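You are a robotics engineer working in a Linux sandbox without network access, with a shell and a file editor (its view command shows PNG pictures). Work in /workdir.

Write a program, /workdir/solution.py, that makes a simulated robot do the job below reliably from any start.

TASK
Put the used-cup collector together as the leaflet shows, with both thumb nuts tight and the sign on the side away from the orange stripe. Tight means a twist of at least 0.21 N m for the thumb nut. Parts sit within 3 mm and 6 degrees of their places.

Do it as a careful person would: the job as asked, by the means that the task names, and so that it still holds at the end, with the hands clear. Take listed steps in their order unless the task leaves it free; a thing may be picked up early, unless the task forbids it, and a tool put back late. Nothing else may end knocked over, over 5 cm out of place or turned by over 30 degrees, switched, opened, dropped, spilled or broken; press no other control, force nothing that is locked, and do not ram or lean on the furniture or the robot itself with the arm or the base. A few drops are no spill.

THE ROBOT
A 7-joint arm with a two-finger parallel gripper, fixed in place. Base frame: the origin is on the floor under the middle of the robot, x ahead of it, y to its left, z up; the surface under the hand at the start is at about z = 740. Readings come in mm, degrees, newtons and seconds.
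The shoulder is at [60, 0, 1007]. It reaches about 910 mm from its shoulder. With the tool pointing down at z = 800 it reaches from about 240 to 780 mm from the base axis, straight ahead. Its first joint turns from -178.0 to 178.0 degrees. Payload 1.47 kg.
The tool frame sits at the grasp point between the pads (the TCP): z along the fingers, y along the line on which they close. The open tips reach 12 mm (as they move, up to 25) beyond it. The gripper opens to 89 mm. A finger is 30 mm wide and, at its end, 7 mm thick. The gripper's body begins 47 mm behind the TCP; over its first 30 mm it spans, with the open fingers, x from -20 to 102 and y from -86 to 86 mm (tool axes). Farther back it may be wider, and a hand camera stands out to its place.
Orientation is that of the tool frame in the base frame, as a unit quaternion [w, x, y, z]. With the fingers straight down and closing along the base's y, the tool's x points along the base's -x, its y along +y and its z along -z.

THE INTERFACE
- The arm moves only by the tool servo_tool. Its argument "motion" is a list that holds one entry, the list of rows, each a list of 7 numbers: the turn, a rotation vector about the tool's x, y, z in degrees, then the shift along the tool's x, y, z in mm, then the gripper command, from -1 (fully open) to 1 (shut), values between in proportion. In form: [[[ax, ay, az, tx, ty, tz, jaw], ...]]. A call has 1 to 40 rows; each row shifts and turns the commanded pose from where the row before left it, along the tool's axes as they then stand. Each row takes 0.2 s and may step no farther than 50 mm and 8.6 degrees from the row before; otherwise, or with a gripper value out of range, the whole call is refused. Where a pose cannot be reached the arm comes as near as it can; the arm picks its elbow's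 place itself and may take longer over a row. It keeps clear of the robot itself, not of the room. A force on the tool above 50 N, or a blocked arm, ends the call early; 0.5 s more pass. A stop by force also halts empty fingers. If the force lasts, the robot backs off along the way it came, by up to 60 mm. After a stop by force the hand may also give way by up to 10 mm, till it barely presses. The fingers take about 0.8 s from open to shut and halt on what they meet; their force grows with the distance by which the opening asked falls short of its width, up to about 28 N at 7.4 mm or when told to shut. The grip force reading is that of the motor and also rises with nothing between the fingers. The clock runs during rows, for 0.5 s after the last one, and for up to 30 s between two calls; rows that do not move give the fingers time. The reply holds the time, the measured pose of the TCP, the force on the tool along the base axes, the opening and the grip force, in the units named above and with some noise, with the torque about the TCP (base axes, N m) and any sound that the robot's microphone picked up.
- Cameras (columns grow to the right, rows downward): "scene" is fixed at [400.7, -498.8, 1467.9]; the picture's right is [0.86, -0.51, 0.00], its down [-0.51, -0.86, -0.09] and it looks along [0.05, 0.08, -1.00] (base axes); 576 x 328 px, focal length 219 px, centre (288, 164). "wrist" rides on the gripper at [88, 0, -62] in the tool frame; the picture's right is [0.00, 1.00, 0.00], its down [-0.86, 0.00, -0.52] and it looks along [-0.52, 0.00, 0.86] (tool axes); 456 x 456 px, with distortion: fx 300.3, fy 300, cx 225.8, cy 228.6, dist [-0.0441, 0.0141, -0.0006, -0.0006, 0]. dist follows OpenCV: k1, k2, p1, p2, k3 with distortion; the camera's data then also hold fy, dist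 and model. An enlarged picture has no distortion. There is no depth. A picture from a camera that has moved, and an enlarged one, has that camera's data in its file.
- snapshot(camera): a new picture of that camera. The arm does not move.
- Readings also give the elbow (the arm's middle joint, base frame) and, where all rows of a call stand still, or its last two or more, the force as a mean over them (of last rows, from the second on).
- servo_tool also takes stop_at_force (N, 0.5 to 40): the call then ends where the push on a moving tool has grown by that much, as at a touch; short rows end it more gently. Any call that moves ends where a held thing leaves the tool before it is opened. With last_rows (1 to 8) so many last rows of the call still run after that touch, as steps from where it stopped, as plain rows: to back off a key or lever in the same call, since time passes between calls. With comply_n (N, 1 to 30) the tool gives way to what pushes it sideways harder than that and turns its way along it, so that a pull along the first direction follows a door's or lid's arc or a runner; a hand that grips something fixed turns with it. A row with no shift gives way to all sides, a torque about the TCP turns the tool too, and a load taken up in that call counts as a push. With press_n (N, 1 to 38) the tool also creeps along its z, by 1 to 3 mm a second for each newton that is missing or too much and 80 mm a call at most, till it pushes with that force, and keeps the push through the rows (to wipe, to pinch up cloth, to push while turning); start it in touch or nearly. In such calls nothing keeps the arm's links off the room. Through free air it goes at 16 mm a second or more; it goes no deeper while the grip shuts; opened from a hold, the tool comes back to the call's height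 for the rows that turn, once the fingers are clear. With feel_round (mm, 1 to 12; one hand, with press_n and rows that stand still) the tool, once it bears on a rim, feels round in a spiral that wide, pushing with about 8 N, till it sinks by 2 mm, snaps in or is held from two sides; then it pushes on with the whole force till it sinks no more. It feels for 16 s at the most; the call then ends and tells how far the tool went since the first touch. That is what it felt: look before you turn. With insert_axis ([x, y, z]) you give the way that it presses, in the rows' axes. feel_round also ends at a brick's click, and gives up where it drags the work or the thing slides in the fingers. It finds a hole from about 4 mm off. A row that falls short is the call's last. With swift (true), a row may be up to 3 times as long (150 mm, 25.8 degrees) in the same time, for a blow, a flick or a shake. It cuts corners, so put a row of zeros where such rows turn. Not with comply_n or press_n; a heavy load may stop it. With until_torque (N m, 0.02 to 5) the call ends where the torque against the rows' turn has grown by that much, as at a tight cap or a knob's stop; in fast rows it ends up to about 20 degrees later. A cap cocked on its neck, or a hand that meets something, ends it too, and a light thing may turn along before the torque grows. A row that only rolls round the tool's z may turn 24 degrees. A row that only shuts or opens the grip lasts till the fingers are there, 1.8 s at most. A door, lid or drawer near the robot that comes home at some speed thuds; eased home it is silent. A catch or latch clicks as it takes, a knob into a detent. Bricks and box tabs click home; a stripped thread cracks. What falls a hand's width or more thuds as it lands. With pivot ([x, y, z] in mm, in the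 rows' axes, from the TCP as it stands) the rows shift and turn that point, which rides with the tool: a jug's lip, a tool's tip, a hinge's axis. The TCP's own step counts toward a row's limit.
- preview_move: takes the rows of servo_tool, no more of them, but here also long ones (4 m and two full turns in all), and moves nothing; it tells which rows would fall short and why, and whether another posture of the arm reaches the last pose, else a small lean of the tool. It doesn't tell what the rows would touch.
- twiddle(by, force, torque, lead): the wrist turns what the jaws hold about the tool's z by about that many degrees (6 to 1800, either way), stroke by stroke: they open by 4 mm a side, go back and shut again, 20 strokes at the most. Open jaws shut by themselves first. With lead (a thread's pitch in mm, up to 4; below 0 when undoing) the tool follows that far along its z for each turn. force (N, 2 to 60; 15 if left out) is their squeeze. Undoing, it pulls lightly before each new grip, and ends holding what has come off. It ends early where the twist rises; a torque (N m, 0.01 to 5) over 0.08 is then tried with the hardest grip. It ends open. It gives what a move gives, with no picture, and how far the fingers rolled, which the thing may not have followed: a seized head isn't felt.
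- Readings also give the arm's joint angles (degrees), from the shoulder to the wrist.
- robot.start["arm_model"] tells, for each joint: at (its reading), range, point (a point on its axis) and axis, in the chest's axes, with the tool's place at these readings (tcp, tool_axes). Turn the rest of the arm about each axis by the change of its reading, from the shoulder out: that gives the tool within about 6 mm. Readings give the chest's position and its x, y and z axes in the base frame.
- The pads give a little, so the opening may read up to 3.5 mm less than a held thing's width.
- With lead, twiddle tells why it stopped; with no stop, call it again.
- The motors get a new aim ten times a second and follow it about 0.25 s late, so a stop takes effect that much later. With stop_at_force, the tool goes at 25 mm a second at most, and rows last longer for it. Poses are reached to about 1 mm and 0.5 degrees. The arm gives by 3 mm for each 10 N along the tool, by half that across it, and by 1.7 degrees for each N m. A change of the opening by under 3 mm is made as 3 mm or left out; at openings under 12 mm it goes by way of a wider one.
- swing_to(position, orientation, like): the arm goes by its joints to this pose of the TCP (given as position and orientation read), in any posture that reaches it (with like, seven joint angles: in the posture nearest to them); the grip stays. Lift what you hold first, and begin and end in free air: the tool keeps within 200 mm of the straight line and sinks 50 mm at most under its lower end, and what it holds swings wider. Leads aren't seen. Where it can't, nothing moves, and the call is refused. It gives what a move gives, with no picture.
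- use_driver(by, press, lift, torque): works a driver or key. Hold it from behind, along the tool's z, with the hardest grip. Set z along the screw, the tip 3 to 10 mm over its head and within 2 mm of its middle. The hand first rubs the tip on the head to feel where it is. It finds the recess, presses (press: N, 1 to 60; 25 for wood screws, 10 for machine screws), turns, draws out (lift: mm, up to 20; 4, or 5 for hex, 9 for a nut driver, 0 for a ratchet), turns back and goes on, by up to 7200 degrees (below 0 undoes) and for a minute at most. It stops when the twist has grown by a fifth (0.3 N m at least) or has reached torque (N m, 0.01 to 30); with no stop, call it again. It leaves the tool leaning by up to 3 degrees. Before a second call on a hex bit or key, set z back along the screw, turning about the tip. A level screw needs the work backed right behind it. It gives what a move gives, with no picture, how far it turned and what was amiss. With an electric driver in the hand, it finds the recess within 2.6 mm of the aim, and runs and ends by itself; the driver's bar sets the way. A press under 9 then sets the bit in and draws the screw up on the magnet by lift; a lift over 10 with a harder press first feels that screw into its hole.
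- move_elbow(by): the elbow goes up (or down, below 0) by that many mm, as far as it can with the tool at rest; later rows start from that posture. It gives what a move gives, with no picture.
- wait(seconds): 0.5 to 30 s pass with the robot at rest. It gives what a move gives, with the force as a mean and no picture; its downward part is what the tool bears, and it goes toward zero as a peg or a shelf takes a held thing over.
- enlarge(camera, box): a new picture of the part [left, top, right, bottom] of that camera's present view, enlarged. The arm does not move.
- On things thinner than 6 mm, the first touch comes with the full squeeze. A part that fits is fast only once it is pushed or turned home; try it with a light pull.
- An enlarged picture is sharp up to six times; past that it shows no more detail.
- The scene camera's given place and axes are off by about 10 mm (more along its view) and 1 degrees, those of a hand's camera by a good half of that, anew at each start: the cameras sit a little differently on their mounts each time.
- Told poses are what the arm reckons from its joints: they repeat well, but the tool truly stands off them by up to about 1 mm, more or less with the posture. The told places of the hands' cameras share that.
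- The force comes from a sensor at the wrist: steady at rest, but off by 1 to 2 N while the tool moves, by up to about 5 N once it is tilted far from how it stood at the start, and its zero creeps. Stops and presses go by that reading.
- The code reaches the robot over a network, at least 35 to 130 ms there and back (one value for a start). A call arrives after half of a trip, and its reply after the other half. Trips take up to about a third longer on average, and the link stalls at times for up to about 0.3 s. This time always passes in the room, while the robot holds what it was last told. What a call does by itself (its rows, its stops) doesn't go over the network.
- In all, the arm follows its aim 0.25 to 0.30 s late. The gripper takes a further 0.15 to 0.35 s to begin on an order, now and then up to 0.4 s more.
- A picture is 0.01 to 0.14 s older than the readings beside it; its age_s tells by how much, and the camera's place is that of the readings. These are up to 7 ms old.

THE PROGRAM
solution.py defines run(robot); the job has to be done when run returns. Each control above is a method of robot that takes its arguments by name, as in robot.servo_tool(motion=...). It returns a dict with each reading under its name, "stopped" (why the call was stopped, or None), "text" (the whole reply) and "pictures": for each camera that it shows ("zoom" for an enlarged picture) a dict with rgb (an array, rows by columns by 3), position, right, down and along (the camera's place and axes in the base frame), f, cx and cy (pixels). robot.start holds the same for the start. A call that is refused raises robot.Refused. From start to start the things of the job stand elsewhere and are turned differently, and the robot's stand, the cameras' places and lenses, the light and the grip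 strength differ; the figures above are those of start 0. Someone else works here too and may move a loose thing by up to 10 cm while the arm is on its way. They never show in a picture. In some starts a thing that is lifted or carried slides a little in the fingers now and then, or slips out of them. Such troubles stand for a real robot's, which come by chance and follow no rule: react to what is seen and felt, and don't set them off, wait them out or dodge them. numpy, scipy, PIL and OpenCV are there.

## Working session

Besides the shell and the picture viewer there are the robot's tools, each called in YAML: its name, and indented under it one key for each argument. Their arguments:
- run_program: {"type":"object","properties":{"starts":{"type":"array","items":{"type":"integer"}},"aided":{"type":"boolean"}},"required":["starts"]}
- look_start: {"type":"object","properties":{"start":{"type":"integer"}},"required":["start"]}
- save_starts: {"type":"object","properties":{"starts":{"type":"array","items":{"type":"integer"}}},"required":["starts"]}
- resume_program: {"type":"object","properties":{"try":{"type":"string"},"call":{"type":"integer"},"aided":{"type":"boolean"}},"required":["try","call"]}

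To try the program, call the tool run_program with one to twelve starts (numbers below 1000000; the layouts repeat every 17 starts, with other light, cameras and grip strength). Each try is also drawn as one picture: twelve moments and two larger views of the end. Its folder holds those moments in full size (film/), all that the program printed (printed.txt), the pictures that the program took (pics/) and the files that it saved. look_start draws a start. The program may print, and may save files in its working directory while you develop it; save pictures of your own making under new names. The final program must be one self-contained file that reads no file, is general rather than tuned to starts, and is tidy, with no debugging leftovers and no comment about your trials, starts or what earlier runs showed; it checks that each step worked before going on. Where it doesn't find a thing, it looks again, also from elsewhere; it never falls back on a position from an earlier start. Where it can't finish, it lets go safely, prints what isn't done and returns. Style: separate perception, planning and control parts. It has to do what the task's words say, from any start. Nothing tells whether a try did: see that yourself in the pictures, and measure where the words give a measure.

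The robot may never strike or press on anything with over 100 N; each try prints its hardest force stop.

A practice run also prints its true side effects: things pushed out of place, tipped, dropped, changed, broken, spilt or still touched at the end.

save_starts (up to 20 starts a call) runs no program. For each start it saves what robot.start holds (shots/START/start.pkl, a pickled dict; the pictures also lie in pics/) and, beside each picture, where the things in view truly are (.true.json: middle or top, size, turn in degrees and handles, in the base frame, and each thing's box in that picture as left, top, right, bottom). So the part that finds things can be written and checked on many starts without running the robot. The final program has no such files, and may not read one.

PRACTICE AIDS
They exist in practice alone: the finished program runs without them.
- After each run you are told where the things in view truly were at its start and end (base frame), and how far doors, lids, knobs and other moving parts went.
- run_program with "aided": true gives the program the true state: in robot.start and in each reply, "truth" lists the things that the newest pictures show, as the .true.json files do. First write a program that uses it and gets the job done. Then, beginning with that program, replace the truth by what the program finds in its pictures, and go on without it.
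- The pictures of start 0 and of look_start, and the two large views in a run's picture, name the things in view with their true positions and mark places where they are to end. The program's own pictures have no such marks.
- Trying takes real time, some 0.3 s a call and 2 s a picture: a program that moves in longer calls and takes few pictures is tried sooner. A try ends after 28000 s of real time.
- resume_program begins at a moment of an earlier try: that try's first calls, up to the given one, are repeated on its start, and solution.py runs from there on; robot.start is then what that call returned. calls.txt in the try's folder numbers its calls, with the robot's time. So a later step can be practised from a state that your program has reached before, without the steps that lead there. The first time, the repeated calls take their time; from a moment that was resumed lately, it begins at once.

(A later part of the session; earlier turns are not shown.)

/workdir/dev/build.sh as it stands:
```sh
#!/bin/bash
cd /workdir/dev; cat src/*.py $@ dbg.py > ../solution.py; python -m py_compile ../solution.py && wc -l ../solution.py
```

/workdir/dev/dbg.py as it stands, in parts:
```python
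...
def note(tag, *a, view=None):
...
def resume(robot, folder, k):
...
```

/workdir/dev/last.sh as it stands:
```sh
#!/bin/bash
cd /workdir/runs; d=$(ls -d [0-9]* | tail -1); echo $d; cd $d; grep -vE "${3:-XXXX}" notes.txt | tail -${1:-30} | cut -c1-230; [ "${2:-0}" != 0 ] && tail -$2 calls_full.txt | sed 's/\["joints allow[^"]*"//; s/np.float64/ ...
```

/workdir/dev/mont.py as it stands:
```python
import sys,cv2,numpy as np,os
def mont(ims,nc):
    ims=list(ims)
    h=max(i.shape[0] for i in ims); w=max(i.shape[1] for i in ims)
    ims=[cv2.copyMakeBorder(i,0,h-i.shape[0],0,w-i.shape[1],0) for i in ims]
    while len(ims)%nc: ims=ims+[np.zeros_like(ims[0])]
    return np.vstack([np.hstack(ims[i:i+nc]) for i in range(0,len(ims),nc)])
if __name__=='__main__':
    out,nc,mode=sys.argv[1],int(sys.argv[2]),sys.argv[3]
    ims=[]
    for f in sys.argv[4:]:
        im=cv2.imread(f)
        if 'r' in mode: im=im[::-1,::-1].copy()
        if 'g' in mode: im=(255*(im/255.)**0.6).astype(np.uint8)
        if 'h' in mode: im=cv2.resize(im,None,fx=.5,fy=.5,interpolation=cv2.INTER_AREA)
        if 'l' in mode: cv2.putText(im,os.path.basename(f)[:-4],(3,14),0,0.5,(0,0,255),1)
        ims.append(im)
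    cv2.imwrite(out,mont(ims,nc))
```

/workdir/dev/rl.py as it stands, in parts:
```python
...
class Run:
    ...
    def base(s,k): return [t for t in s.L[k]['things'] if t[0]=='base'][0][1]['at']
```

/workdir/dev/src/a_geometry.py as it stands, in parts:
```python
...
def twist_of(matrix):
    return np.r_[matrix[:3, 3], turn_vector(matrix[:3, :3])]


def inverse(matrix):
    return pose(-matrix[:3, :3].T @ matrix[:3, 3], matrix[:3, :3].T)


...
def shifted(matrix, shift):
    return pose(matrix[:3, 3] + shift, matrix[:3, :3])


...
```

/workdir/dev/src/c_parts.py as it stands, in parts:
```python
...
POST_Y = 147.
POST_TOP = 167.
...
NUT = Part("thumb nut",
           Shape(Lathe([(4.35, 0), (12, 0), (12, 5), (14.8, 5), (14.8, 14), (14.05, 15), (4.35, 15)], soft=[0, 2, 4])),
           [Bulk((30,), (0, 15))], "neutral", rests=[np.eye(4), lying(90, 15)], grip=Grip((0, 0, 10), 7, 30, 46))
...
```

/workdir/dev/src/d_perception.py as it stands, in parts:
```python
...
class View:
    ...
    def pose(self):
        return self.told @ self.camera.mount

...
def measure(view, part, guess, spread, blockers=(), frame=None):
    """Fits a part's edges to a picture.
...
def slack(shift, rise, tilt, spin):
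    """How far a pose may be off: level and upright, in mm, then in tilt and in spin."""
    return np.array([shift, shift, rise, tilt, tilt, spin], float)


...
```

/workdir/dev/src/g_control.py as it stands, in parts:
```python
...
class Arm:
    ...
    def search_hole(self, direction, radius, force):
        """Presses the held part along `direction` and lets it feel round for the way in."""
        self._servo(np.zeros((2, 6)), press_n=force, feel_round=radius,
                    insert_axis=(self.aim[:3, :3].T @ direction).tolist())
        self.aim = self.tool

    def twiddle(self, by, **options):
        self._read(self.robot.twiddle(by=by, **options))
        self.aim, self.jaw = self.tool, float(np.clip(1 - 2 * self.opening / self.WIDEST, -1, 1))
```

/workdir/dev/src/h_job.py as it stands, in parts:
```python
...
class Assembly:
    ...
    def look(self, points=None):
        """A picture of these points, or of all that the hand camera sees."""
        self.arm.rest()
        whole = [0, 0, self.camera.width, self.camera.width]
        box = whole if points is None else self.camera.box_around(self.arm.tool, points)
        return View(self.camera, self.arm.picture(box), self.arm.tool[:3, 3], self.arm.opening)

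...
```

```bash
cd /workdir/dev; ./last.sh 60 10 "things|stripe"; cd ../runs/018_start6; python ../../dev/mont.py /workdir/dev/m1.png 4 x $(ls n*.png | tail -7)
```

```text
018_start6
0/32 calibration: 8 0.17 [ 5.52 -1.5   4.27  0.23  0.02 -0.79] [559.89  50.57 740.97   0.01  -0.12   0.05]
2/41 locate: drain bottle m0.97 e0.97 v1.00 at[ -13.2 -222.7   -3.3] tilt0.3
3/46 before grasp: drain bottle m0.83 e0.83 v0.95 at[ -12.3 -222.3    0.1] tilt0.1
4/49 grip: 54.00 [-0.1 -0.1  0.3]
5/53 in hand: drain bottle m0.83 e0.83 v0.51 at[ -12.3 -221.9   40.6] tilt0.7 [ 0.64 -0.16 -0.17 -0.24 -0.75 -0.  ] 54.00 [ 0.1  0.  -0.3]
6/58 in hand: drain bottle m0.81 e0.81 v0.51 at[ 0.   0.1 39.9] tilt0.2 [-0.09 -0.04  0.06  0.03  0.09 -0.  ] 54.00 [ 0.1 -0.4 -0.2]
7/58 carrier: base m0.77 e0.77 v0.58 at[-0.2 -0.1 -0. ] tilt0.0 [-0.18 -0.1  -0.03  0.01 -0.    0.  ]
8/59 over: [  0.15   0.41  12.01  -0.22   0.17 -89.97]
9/60 lowered: [  0.58   0.34   0.91  -0.18   0.05 -90.08] stopped in row 4: the force on the tool  [-0.3 -0.5  0.6] [ 0.02 -0.03  0.  ]
10/64 fitted: drain bottle m0.71 e0.71 v1.00 at[ 0.   0.7 14. ] tilt0.2 [ 0.19  0.78  0.08  0.14  0.17 -0.  ]
11/69 locate: cup tube m0.72 e0.75 v1.00 at[-19.4 254.8   0.1] tilt0.2
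12/74 before grasp: cup tube m0.66 e0.66 v0.83 at[-19.3 254.7  -0.2] tilt0.1
13/77 grip: 5.30 [ 0.3 -0.7  0. ]
14/81 in hand: cup tube m0.69 e0.69 v0.47 at[-18.1 254.1  39.1] tilt0.3 [-0.29  0.88  0.67 -0.16 -0.27 -0.02] 5.30 [-0.1 -0.3 -1.2]
15/86 in hand: cup tube m0.79 e0.79 v0.41 at[ -0.1 -81.9  44.3] tilt0.1 [ 0.04  0.11 -0.16 -0.1   0.09 -0.  ] 5.30 [-0.2 -0.5 -1. ]
16/86 carrier: base m0.12 e0.71 v0.10 at[-0.1  0.1 -0. ] tilt0.0 [-0.14  0.12 -0.01  0.    0.    0.01]
17/87 over: [ 0.39 -0.06 15.99 -0.08  0.01 60.07]
18/88 lowered: [ 0.14  0.37 -0.77  0.02  0.07 60.07] None [-1.2 -0.5  3.3] [0.13 0.12 0.01]
19/92 fitted: cup tube m0.78 e0.78 v0.79 at[  0.  -81.4  13.5] tilt0.1 [ 0.01  0.58 -0.51  0.11  0.09  0.  ]
20/97 locate: cup tube m0.67 e0.77 v0.99 at[-198.   354.2    0.7] tilt0.1
21/102 before grasp: cup tube m0.73 e0.73 v0.84 at[-198.   353.9   -0.5] tilt0.1
22/105 grip: 5.30 [ 0.3 -0.4 -0.2]
23/109 in hand: cup tube m0.75 e0.75 v0.48 at[-198.4  354.9   38.8] tilt0.2 [-0.16  0.9   0.72 -0.26  0.2  -0.01] 5.30 [ 0.  -0.4 -1.3]
24/113 in hand: cup tube m0.65 e0.65 v0.48 at[ 0.3 81.9 44.4] tilt0.2 [ 0.24  0.23 -0.38  0.05 -0.03  0.02] 5.30 [-0.3 -0.2 -1. ]
25/113 carrier: base m0.38 e0.79 v0.22 at[-0.5  0.2 -0. ] tilt0.0 [-0.5   0.16 -0.    0.01 -0.    0.  ]
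26/114 over: [   0.13   -0.42   15.92    0.02   -0.2  -120.21]
27/115 lowered: [   0.3    -0.32   -0.88    0.02   -0.2  -120.21] stopped in row 5: the force on the tool  [ 0.  -0.6  0.3] [ 0.08 -0.05 -0.01]
28/119 fitted: cup tube m0.70 e0.70 v0.85 at[-0.2 82.1 14. ] tilt0.1 [ 0.33 -0.02 -0.01  0.06  0.08  0.  ]
29/119 tubes done:
30/124 locate: top plate m0.66 e0.66 v0.97 at[-165.1   -0.5   10.7] tilt1.2
31/129 before grasp: top plate m0.69 e0.69 v0.71 at[-165.     0.    10.4] tilt0.2
32/132 grip: 37.90 [ 0.2 -0.3  0. ]
33/136 in hand: top plate m0.74 e0.74 v0.56 at[-164.6   -0.4   50.4] tilt0.2 [-0.31 -0.2  -0.2  -0.16  0.11 -0.19] 37.90 [-0.5 -0.3 -1.8]
34/141 in hand: top plate m0.70 e0.70 v0.56 at[  0.4  -0.2 185. ] tilt0.1 [-0.01 -0.03  0.   -0.03 -0.01  0.01] 37.90 [ 0.  -0.4 -1.7]
35/141 carrier: base m0.00 e0.00 v0.00 at[0. 0. 0.] tilt0.0 [0. 0. 0. 0. 0. 0.]
36/142 over: [ 0.2  -0.02 26.34 -0.03  0.06 -0.02]
37/143 lowered: [ 0.64  0.18  0.04 -0.03  0.06 -0.02] stopped in row 8: the force on the tool  [ 0.  -0.3  0.1] [0.05 0.01 0.  ]
38/147 fitted: top plate m0.66 e0.66 v0.80 at[  0.8   0.  144.1] tilt0.1 [ 0.83  0.01  0.08 -0.12  0.09 -0.02]
39/147 plate done:
40/151 locate: thumb nut m0.76 e0.76 v1.00 at[ -87.6 -218.5   -0.2] tilt0.4
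41/156 before grasp: thumb nut m0.55 e0.55 v1.00 at[ -86.4 -218.9    0. ] tilt0.1
42/159 grip: 29.30 [ 0.  -0.1  0.1]
43/163 in hand: thumb nut m0.54 e0.54 v0.61 at[ -83.7 -216.8   38.3] tilt1.4 [-2.82 -0.34  1.3   0.01 -1.51  0.  ] 29.30 [ 0.2 -0.1  0. ]
44/168 in hand: thumb nut m0.44 e0.44 v0.61 at[  -0.4 -147.4  189.3] tilt0.2 [ 0.48 -0.01 -0.39 -0.05  0.17 -0.  ] 29.30 [ 0.   0.  -0.2]
45/170 carrier: base m0.11 e0.58 v0.10 at[0.4 0.3 0.1] tilt0.1 [0.43 0.28 0.09 0.03 0.05 0.04]
46/170 carrier: top plate m0.66 e0.83 v0.28 at[  0.7  -0.3 144.1] tilt0.2 [-0.1  -0.34  0.05 -0.03  0.03 -0.01]
47/171 over: [-0.1   0.04  4.61  0.    0.04 -0.02]
48/172 lowered: [ 0.06 -0.39 -1.59 -0.06 -0.11 -0.02] stopped in row 4: the force on the tool  [-0.5 -0.1  0.7] [ 0.04 -0.03  0.01]
49/174 in hand: thumb nut m0.33 e0.33 v0.60 at[   0.6 -147.3  165.2] tilt0.6 [-0.31 -0.06  0.2   0.   -0.48  0.  ] 29.30 [-0.3 -0.1  0.1]
50/174 end:
165 swing_to {'position': [557.7, -97.9, 999.1], 'like': [-10.6, 6.7, 0.0, 103.4, -1.3, 70.6, 124.8]} -> [558.1, -98.0, 999.3] [0.0, 0.1, -0.2] [-0.01, 0.0, 0.01] 29.3 28.0 []
166 servo_tool {'rows': 2, 'sum': [-0.0, 0.0, -0.0, -0.99, 0.05, 39.99], 'jaw': (1.0)} -> [558.1, -98.1, 959.4] [-0.1, 0.0, 0.0] [0.0, -0.02, 0.0] 29.3 27.0 ]
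167 wait {'seconds': 0.5} -> [557.6, -97.9, 959.0] [0.0, 0.0, -0.2] [0.01, 0.0, 0.0] 29.3 27.6 []
169 wait {'seconds': 0.5} -> [557.6, -97.9, 959.0] [-0.2, -0.1, -0.3] [0.02, -0.03, 0.01] 29.3 27.8 []
171 servo_tool {'rows': 4, 'sum': [0.05, -0.17, 0.0, -0.83, 0.06, 17.39], 'jaw': (1.0)} -> [557.9, -97.5, 941.3] [-0.2, 0.3, -0.6] [-0.03, -0.05, 0.0] 29.3 27.5 ]
172 servo_tool {'stop_at_force': 3, 'rows': 5, 'sum': [0.0, 0.0, -0.0, -0.41, 0.04, 19.0], 'jaw': (1.0)} -> [558.0, -97.9, 935.1] [-0.5, -0.1, 0.7] [0.04, -0.03, 0.01] 29.3 27.9 stopped in row 4: the force on the tool changed by as much as was asked
173 wait {'seconds': 0.5} -> [558.2, -98.0, 935.1] [-0.3, -0.1, 0.1] [0.03, -0.04, 0.01] 29.3 27.8 []
```

View /workdir/dev/m1.png

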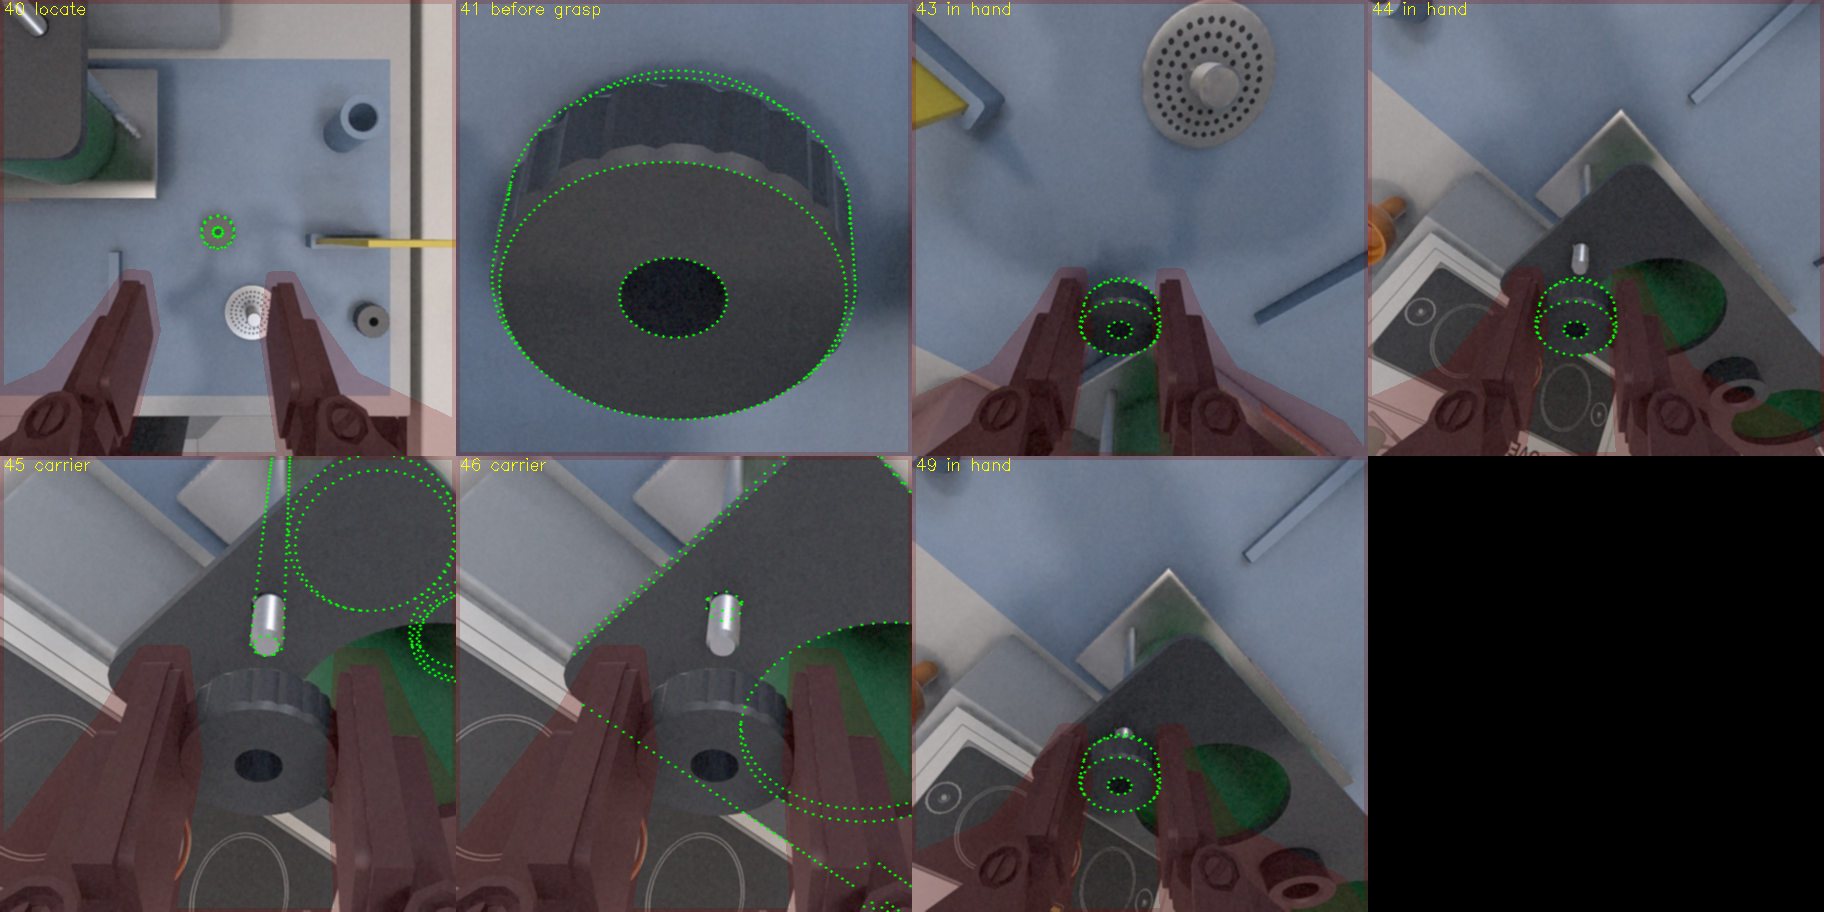

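```bash
cd /workdir/dev; cat > x.py <<'EOF'


def experiment(robot):
    job = resume(robot, '018_start6', 50); arm = job.arm
    seat = job.base.at @ pose((0, -POST_Y, POST_TOP))
    job.hold = pose((0, 0, 27.6), job.hold[:3, :3])
    box = np.array(list(itertools.product((-1, 1), repeat=3)))
    def show(tag):
        v = job.look(seat[:3, 3] + 22 * box)
        s = measure(v, NUT, arm.tool @ job.hold, slack(.5, 4, .5, .5))
        note(tag, s, NUT, twist_of(inverse(seat) @ arm.tool @ job.hold), arm.force, arm.torque, arm.opening, view=v)
    show("before")
    arm.search_hole(-Z, 5, 8)
    print(arm.text[-300:])
    show("searched")
EOF
./build.sh x.py
```

```text
1423 ../solution.py
```

resume_program:
  try: "018_start6"
  call: 174

```text
start 6: the program ran to its end; ended at 282 s after 5 calls; force stops 0; side effects: cc nut1 is still touched; picture: runs/019_start6/film.png
truly, at the start (base frame, mm): drain bottle middle [547.0, -172.0, 800.0], turned -82.0 degrees; top plate middle [395.0, 50.0, 761.0], turned -90.0 degrees; cup tube middle [362.0, 405.0, 805.0], turned -133.0 degrees; cup tube middle [541.0, 305.0, 805.0], turned 51.0 degrees; drain funnel middle [734.0, -206.0, 775.0], turned -57.0 degrees; strainer middle [399.0, -200.0, 752.0], turned -53.0 degrees; cup sign middle [466.0, -285.0, 795.0], turned -90.0 degrees; thumb nut middle [394.0, -307.0, 747.0], turned -36.0 degrees; thumb nut middle [473.0, -169.0, 747.0], turned -149.0 degrees; cup collector base middle [560.0, 50.0, 824.0], turned -90.0 degrees; cup collector leaflet middle [744.0, 50.0, 973.0], turned -90.0 degrees
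truly, at the end (base frame, mm): drain bottle middle [560.0, 51.0, 814.0], turned -171.0 degrees; top plate middle [560.0, 50.0, 895.0], turned -90.0 degrees; cup tube middle [560.0, 132.0, 819.0], turned 106.0 degrees; cup tube middle [560.0, -31.0, 819.0], turned 111.0 degrees; drain funnel middle [734.0, -206.0, 775.0], turned -57.0 degrees; strainer middle [399.0, -200.0, 752.0], turned -53.0 degrees; cup sign middle [466.0, -285.0, 795.0], turned -90.0 degrees; thumb nut middle [394.0, -307.0, 747.0], turned -36.0 degrees; thumb nut middle [560.0, -97.0, 905.0], turned -149.0 degrees; cup collector base middle [560.0, 50.0, 824.0], turned -90.0 degrees; cup collector leaflet middle [744.0, 50.0, 973.0], turned -90.0 degrees; green tea pack middle [410.0, -460.0, 749.0], turned -86.0 degrees
 the tool's z of: [50.0, -300.0]
the tool went since the first touch: [1.0, 2.4, -9.9]
chest position: [-0.2, -0.2, 1007.0]
chest axes: [[1.0, 0.0, 0.0], [0.0, 1.0, 0.0], [0.0, 0.0, 1.0]]
stopped in row 2: it sank and bears again, or is held from two sides; the commanded pose is now the measured one
real 17 s, cpu 1 s
```

```bash
cd /workdir/dev; ./last.sh 60 10 "things|stripe"; cd ../runs/019_start6; python ../../dev/mont.py /workdir/dev/m1.png 4 x $(ls n*.png | tail -7)
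```

```text
019_start6
0/176 before: thumb nut m0.36 e0.36 v0.62 at[  -0.8 -148.5  166.7] tilt0.3 [-1.79 -2.05 -0.45  0.28 -0.45 -0.02] [-0.3 -0.3  0.2] [ 0.06 -0.04  0.01] 29.30
1/179 searched: thumb nut m0.46 e0.46 v0.63 at[   0.6 -146.3  157.1] tilt0.3 [ -0.03   0.42 -10.45   0.21  -0.6   -0.12] [ 0.  -0.4  0.4] [0.04 0.   0.01] 29.30
175 wait {'seconds': 0.5} -> [558.2, -98.0, 935.1] [-0.3, -0.3, 0.2] [0.06, -0.04, 0.01] 29.3 27.6 []
177 servo_tool {'press_n': 8, 'feel_round': 5, 'insert_axis': [-0.02182465217855033, 0.002144131186160341, 0.9997595152869432], 'rows': 2, 'sum': [0.0, 0.0, 0.0, 0.0, 0.0, 0.0], 'jaw': (1.0)} -> [559.9, -95.5, 925.1] [0.2, -0.7, 0.2] [0.03, 0.0, 0.01] 29.3 27.6 stopped in row 2: it sank and bears again, or is held from two sides; the commanded pose is now the measured one , 'the tool went since the first touch: [1.0, 2.4, -9.9]']
178 wait {'seconds': 0.5} -> [559.9, -95.5, 925.1] [0.0, -0.4, 0.4] [0.04, 0.0, 0.01] 29.3 28.3 []
```

```bash
cd /workdir/dev; cat > x.py <<'EOF'


def experiment(robot):
    job = resume(robot, '019_start6', 1); arm = job.arm
    seat = job.base.at @ pose((0, -POST_Y, POST_TOP))
    box = np.array(list(itertools.product((-1, 1), repeat=3)))
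    def show(tag):
        v = job.look(seat[:3, 3] + 22 * box - 8 * Z)
        s = measure(v, NUT, shifted(seat, -14 * Z), slack(.5, 4, .5, .5))
        note(tag, s, NUT, twist_of(inverse(seat) @ arm.tool @ job.hold), arm.force, arm.torque, arm.opening, arm.joints, view=v)
    for by in (720, 1800, 720):
        t = robot.last['time_s'] if 'last' in robot.__dict__ and 'time_s' in robot.last else 0
        arm.twiddle(by, lead=1.25, torque=.3)
        print(arm.text)
        show("twiddled")
        if arm.stopped: break
EOF
./build.sh x.py
```

```text
1424 ../solution.py
```

resume_program:
  try: "019_start6"
  call: 179

```text
start 6: the program ran to its end; ended at 456 s after 9 calls; force stops 0; side effects: none; picture: runs/020_start6/film.png
truly, at the start (base frame, mm): drain bottle middle [547.0, -172.0, 800.0], turned -82.0 degrees; top plate middle [395.0, 50.0, 761.0], turned -90.0 degrees; cup tube middle [362.0, 405.0, 805.0], turned -133.0 degrees; cup tube middle [541.0, 305.0, 805.0], turned 51.0 degrees; drain funnel middle [734.0, -206.0, 775.0], turned -57.0 degrees; strainer middle [399.0, -200.0, 752.0], turned -53.0 degrees; cup sign middle [466.0, -285.0, 795.0], turned -90.0 degrees; thumb nut middle [394.0, -307.0, 747.0], turned -36.0 degrees; thumb nut middle [473.0, -169.0, 747.0], turned -149.0 degrees; cup collector base middle [560.0, 50.0, 824.0], turned -90.0 degrees; cup collector leaflet middle [744.0, 50.0, 973.0], turned -90.0 degrees
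truly, at the end (base frame, mm): drain bottle middle [560.0, 51.0, 814.0], turned -172.0 degrees; top plate middle [560.0, 49.0, 903.0], turned -90.0 degrees; cup tube middle [560.0, 132.0, 819.0], turned 106.0 degrees; cup tube middle [560.0, -31.0, 819.0], turned 111.0 degrees; drain funnel middle [734.0, -206.0, 775.0], turned -57.0 degrees; strainer middle [399.0, -200.0, 752.0], turned -53.0 degrees; cup sign middle [466.0, -285.0, 795.0], turned -90.0 degrees; thumb nut middle [394.0, -307.0, 747.0], turned -36.0 degrees; thumb nut middle [559.0, -97.0, 897.0], turned -1.0 degrees; cup collector base middle [560.0, 50.0, 824.0], turned -90.0 degrees; cup collector leaflet middle [744.0, 50.0, 973.0], turned -90.0 degrees; green tea pack middle [410.0, -460.0, 749.0], turned -86.0 degrees
time_s: 333.7
position: [559.6, -95.9, 922.5]
orientation: [-0.007, -0.379, 0.925, -0.003]
force: [0.2, 0.0, 0.1]
mean force: [0.35, -0.12, 0.05]
ft_torque: [0.01, 0.04, 0.0]
grip_width: 43.9
finger_force: 0.1
joint angles: [-2.3, 10.3, -8.8, 111.9, 1.0, 58.4, 123.9]
elbow: [163.0, -11.9, 1286.0]
chest position: [-0.2, -0.2, 1007.0]
chest axes: [[1.0, 0.0, 0.0], [0.0, 1.0, 0.0], [0.0, 0.0, 1.0]]
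fingers rolled: 720.0
strokes: 5
time_s: 400.1
position: [559.0, -96.3, 917.8]
orientation: [-0.008, -0.124, 0.992, -0.005]
force: [-0.4, 0.0, 0.1]
mean force: [-0.2, -0.05, -0.04]
ft_torque: [0.0, -0.05, 0.0]
grip_width: 43.9
finger_force: 0.0
joint angles: [4.9, 11.0, -16.5, 112.1, 2.6, 58.1, 153.1]
elbow: [166.0, -6.0, 1285.1]
chest position: [-0.2, -0.2, 1007.0]
chest axes: [[1.0, 0.0, 0.0], [0.0, 1.0, 0.0], [0.0, 0.0, 1.0]]
fingers rolled: 930.0
strokes: 6
time_s: 454.5
position: [559.2, -96.3, 915.5]
orientation: [-0.009, -0.122, 0.993, -0.002]
force: [0.0, -0.2, -0.2]
mean force: [0.0, -0.27, -0.32]
ft_torque: [0.03, 0.0, 0.0]
grip_width: 43.9
finger_force: 0.0
joint angles: [6.0, 11.3, -17.8, 112.2, 3.4, 57.9, 152.7]
elbow: [168.0, -5.0, 1284.0]
chest position: [-0.2, -0.2, 1007.0]
chest axes: [[1.0, 0.0, 0.0], [0.0, 1.0, 0.0], [0.0, 0.0, 1.0]]
fingers rolled: 720.0
strokes: 5
real 207 s, cpu 1 s
```

```bash
cd /workdir/dev; ./last.sh 60 0 "things|stripe"; cd ../runs/020_start6; python ../../dev/mont.py /workdir/dev/m1.png 4 x $(ls n*.png | tail -7)
```

```text
020_start6
0/182 twiddled: thumb nut m0.53 e0.53 v1.00 at[   0.2 -146.8  155. ] tilt0.2 [ -0.37   0.25 -13.15   0.68  -0.54  -0.49] [ 0.4 -0.2  0.1] [ 0.05  0.06 -0.01] 43.90 [ -2.3  10.3  -8.8 111.9   1.   58.4 123.9]
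1/185 twiddled: thumb nut m0.44 e0.44 v1.00 at[   0.3 -146.8  151.3] tilt0.3 [ -1.09  -0.18 -17.85   0.01  -0.83 -30.79] [-0.2  0.1  0. ] [-0.02 -0.03  0.  ] 43.90 [  4.9  11.  -16.5 112.1   2.6  58.1 153.1]
2/188 twiddled: thumb nut m0.37 e0.37 v1.00 at[   0.4 -146.8  149.1] tilt0.4 [ -0.97  -0.02 -20.05   0.29  -0.59 -31.04] [ 0.  -0.2 -0.3] [0.02 0.01 0.  ] 43.90 [  6.   11.3 -17.8 112.2   3.4  57.9 152.7]
```

View /workdir/dev/m1.png

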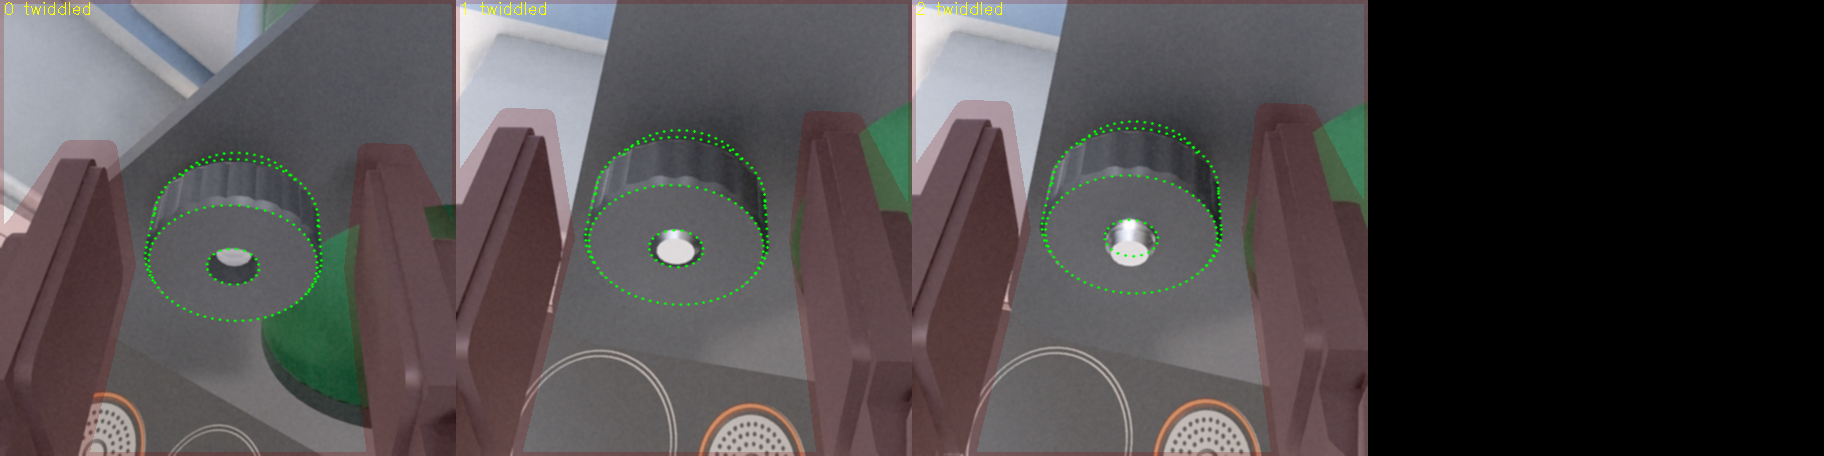

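View /workdir/runs/020_start6/film.png

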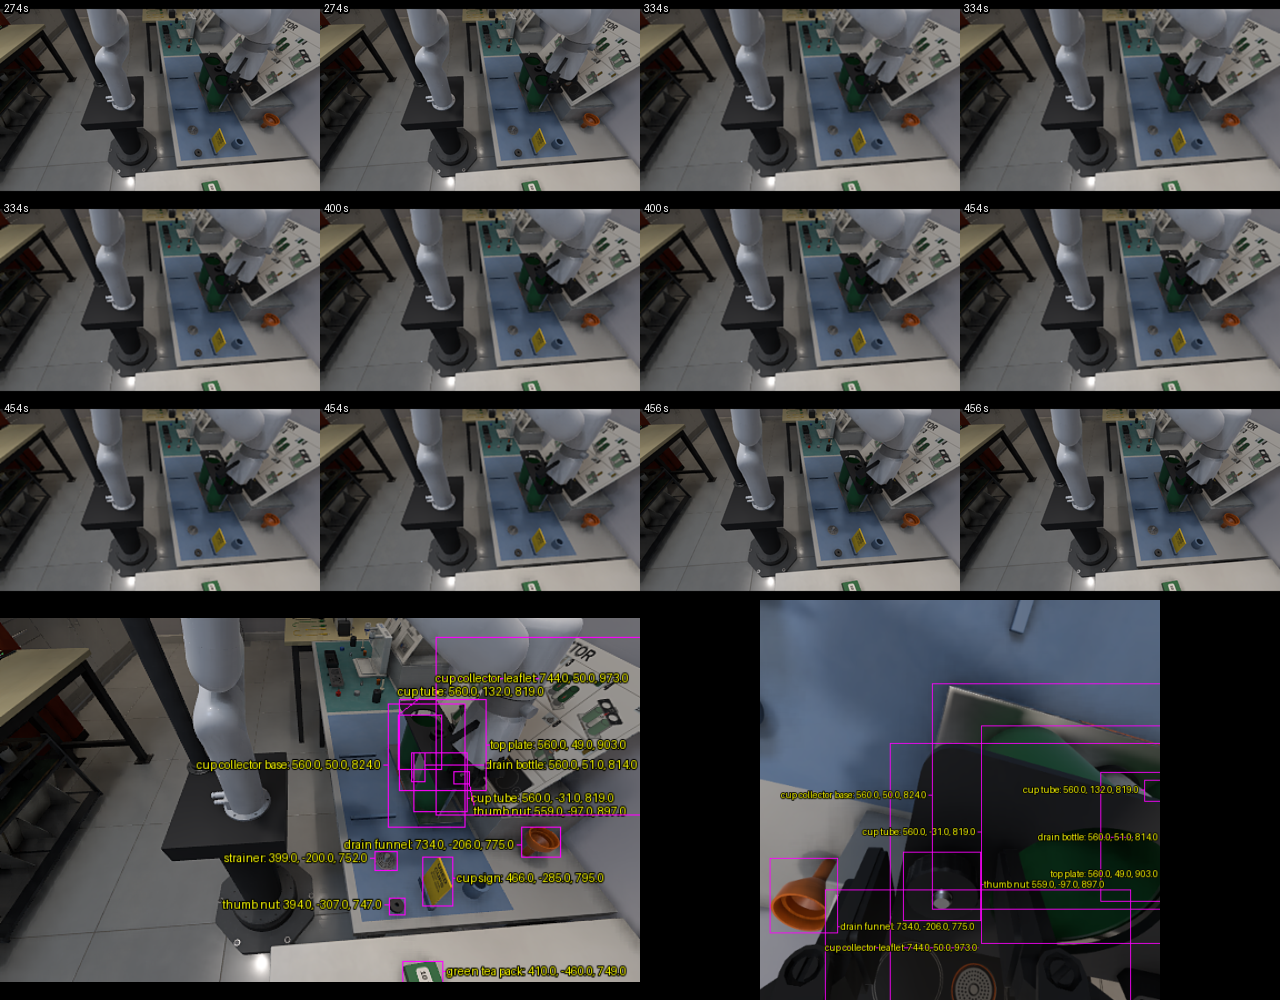

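```bash
cd /workdir/runs/020_start6; cat calls_full.txt | cut -c1-400; cat printed.txt | tail -5; ls film; tail -12 calls.txt | cut -c1-250
```

```text
180 twiddle {'by': 720, 'lead': 1.25, 'torque': 0.3} -> [559.6, -95.9, 922.5] [0.2, 0.0, 0.1] [0.01, 0.04, 0.0] 43.9 0.1 []
181 wait {'seconds': 0.5} -> [559.6, -95.9, 922.4] [0.4, -0.2, 0.1] [0.05, 0.06, -0.01] 43.9 0.0 []
182 enlarge {'camera': 'wrist', 'box': [96, 205, 314, 423]} -> 
183 twiddle {'by': 1800, 'lead': 1.25, 'torque': 0.3} -> [559.0, -96.3, 917.8] [-0.4, 0.0, 0.1] [0.0, -0.05, 0.0] 43.9 0.0 []
184 wait {'seconds': 0.5} -> [559.0, -96.3, 917.7] [-0.2, 0.1, 0.0] [-0.02, -0.03, 0.0] 43.9 0.1 []
185 enlarge {'camera': 'wrist', 'box': [106, 222, 317, 433]} -> 
186 twiddle {'by': 720, 'lead': 1.25, 'torque': 0.3} -> [559.2, -96.3, 915.5] [0.0, -0.2, -0.2] [0.03, 0.0, 0.0] 43.9 0.0 []
187 wait {'seconds': 0.5} -> [559.2, -96.3, 915.5] [0.0, -0.2, -0.3] [0.02, 0.01, 0.0] 43.9 0.0 []
188 enlarge {'camera': 'wrist', 'box': [105, 225, 319, 439]} -> 
chest position: [-0.2, -0.2, 1007.0]
chest axes: [[1.0, 0.0, 0.0], [0.0, 1.0, 0.0], [0.0, 0.0, 1.0]]
fingers rolled: 720.0
strokes: 5
real 207 s, cpu 1 s
00_274s.png
01_274s.png
02_334s.png
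03_334s.png
04_334s.png
05_400s.png
06_400s.png
07_454s.png
08_454s.png
09_454s.png
10_456s.png
11_456s.png
177 280.5 s servo_tool
178 281.6 s wait
179 281.6 s enlarge
180 333.7 s twiddle
181 334.8 s wait
182 334.8 s enlarge
183 400.1 s twiddle
184 401.2 s wait
185 401.2 s enlarge
186 454.5 s twiddle
187 455.5 s wait
188 455.6 s enlarge
```

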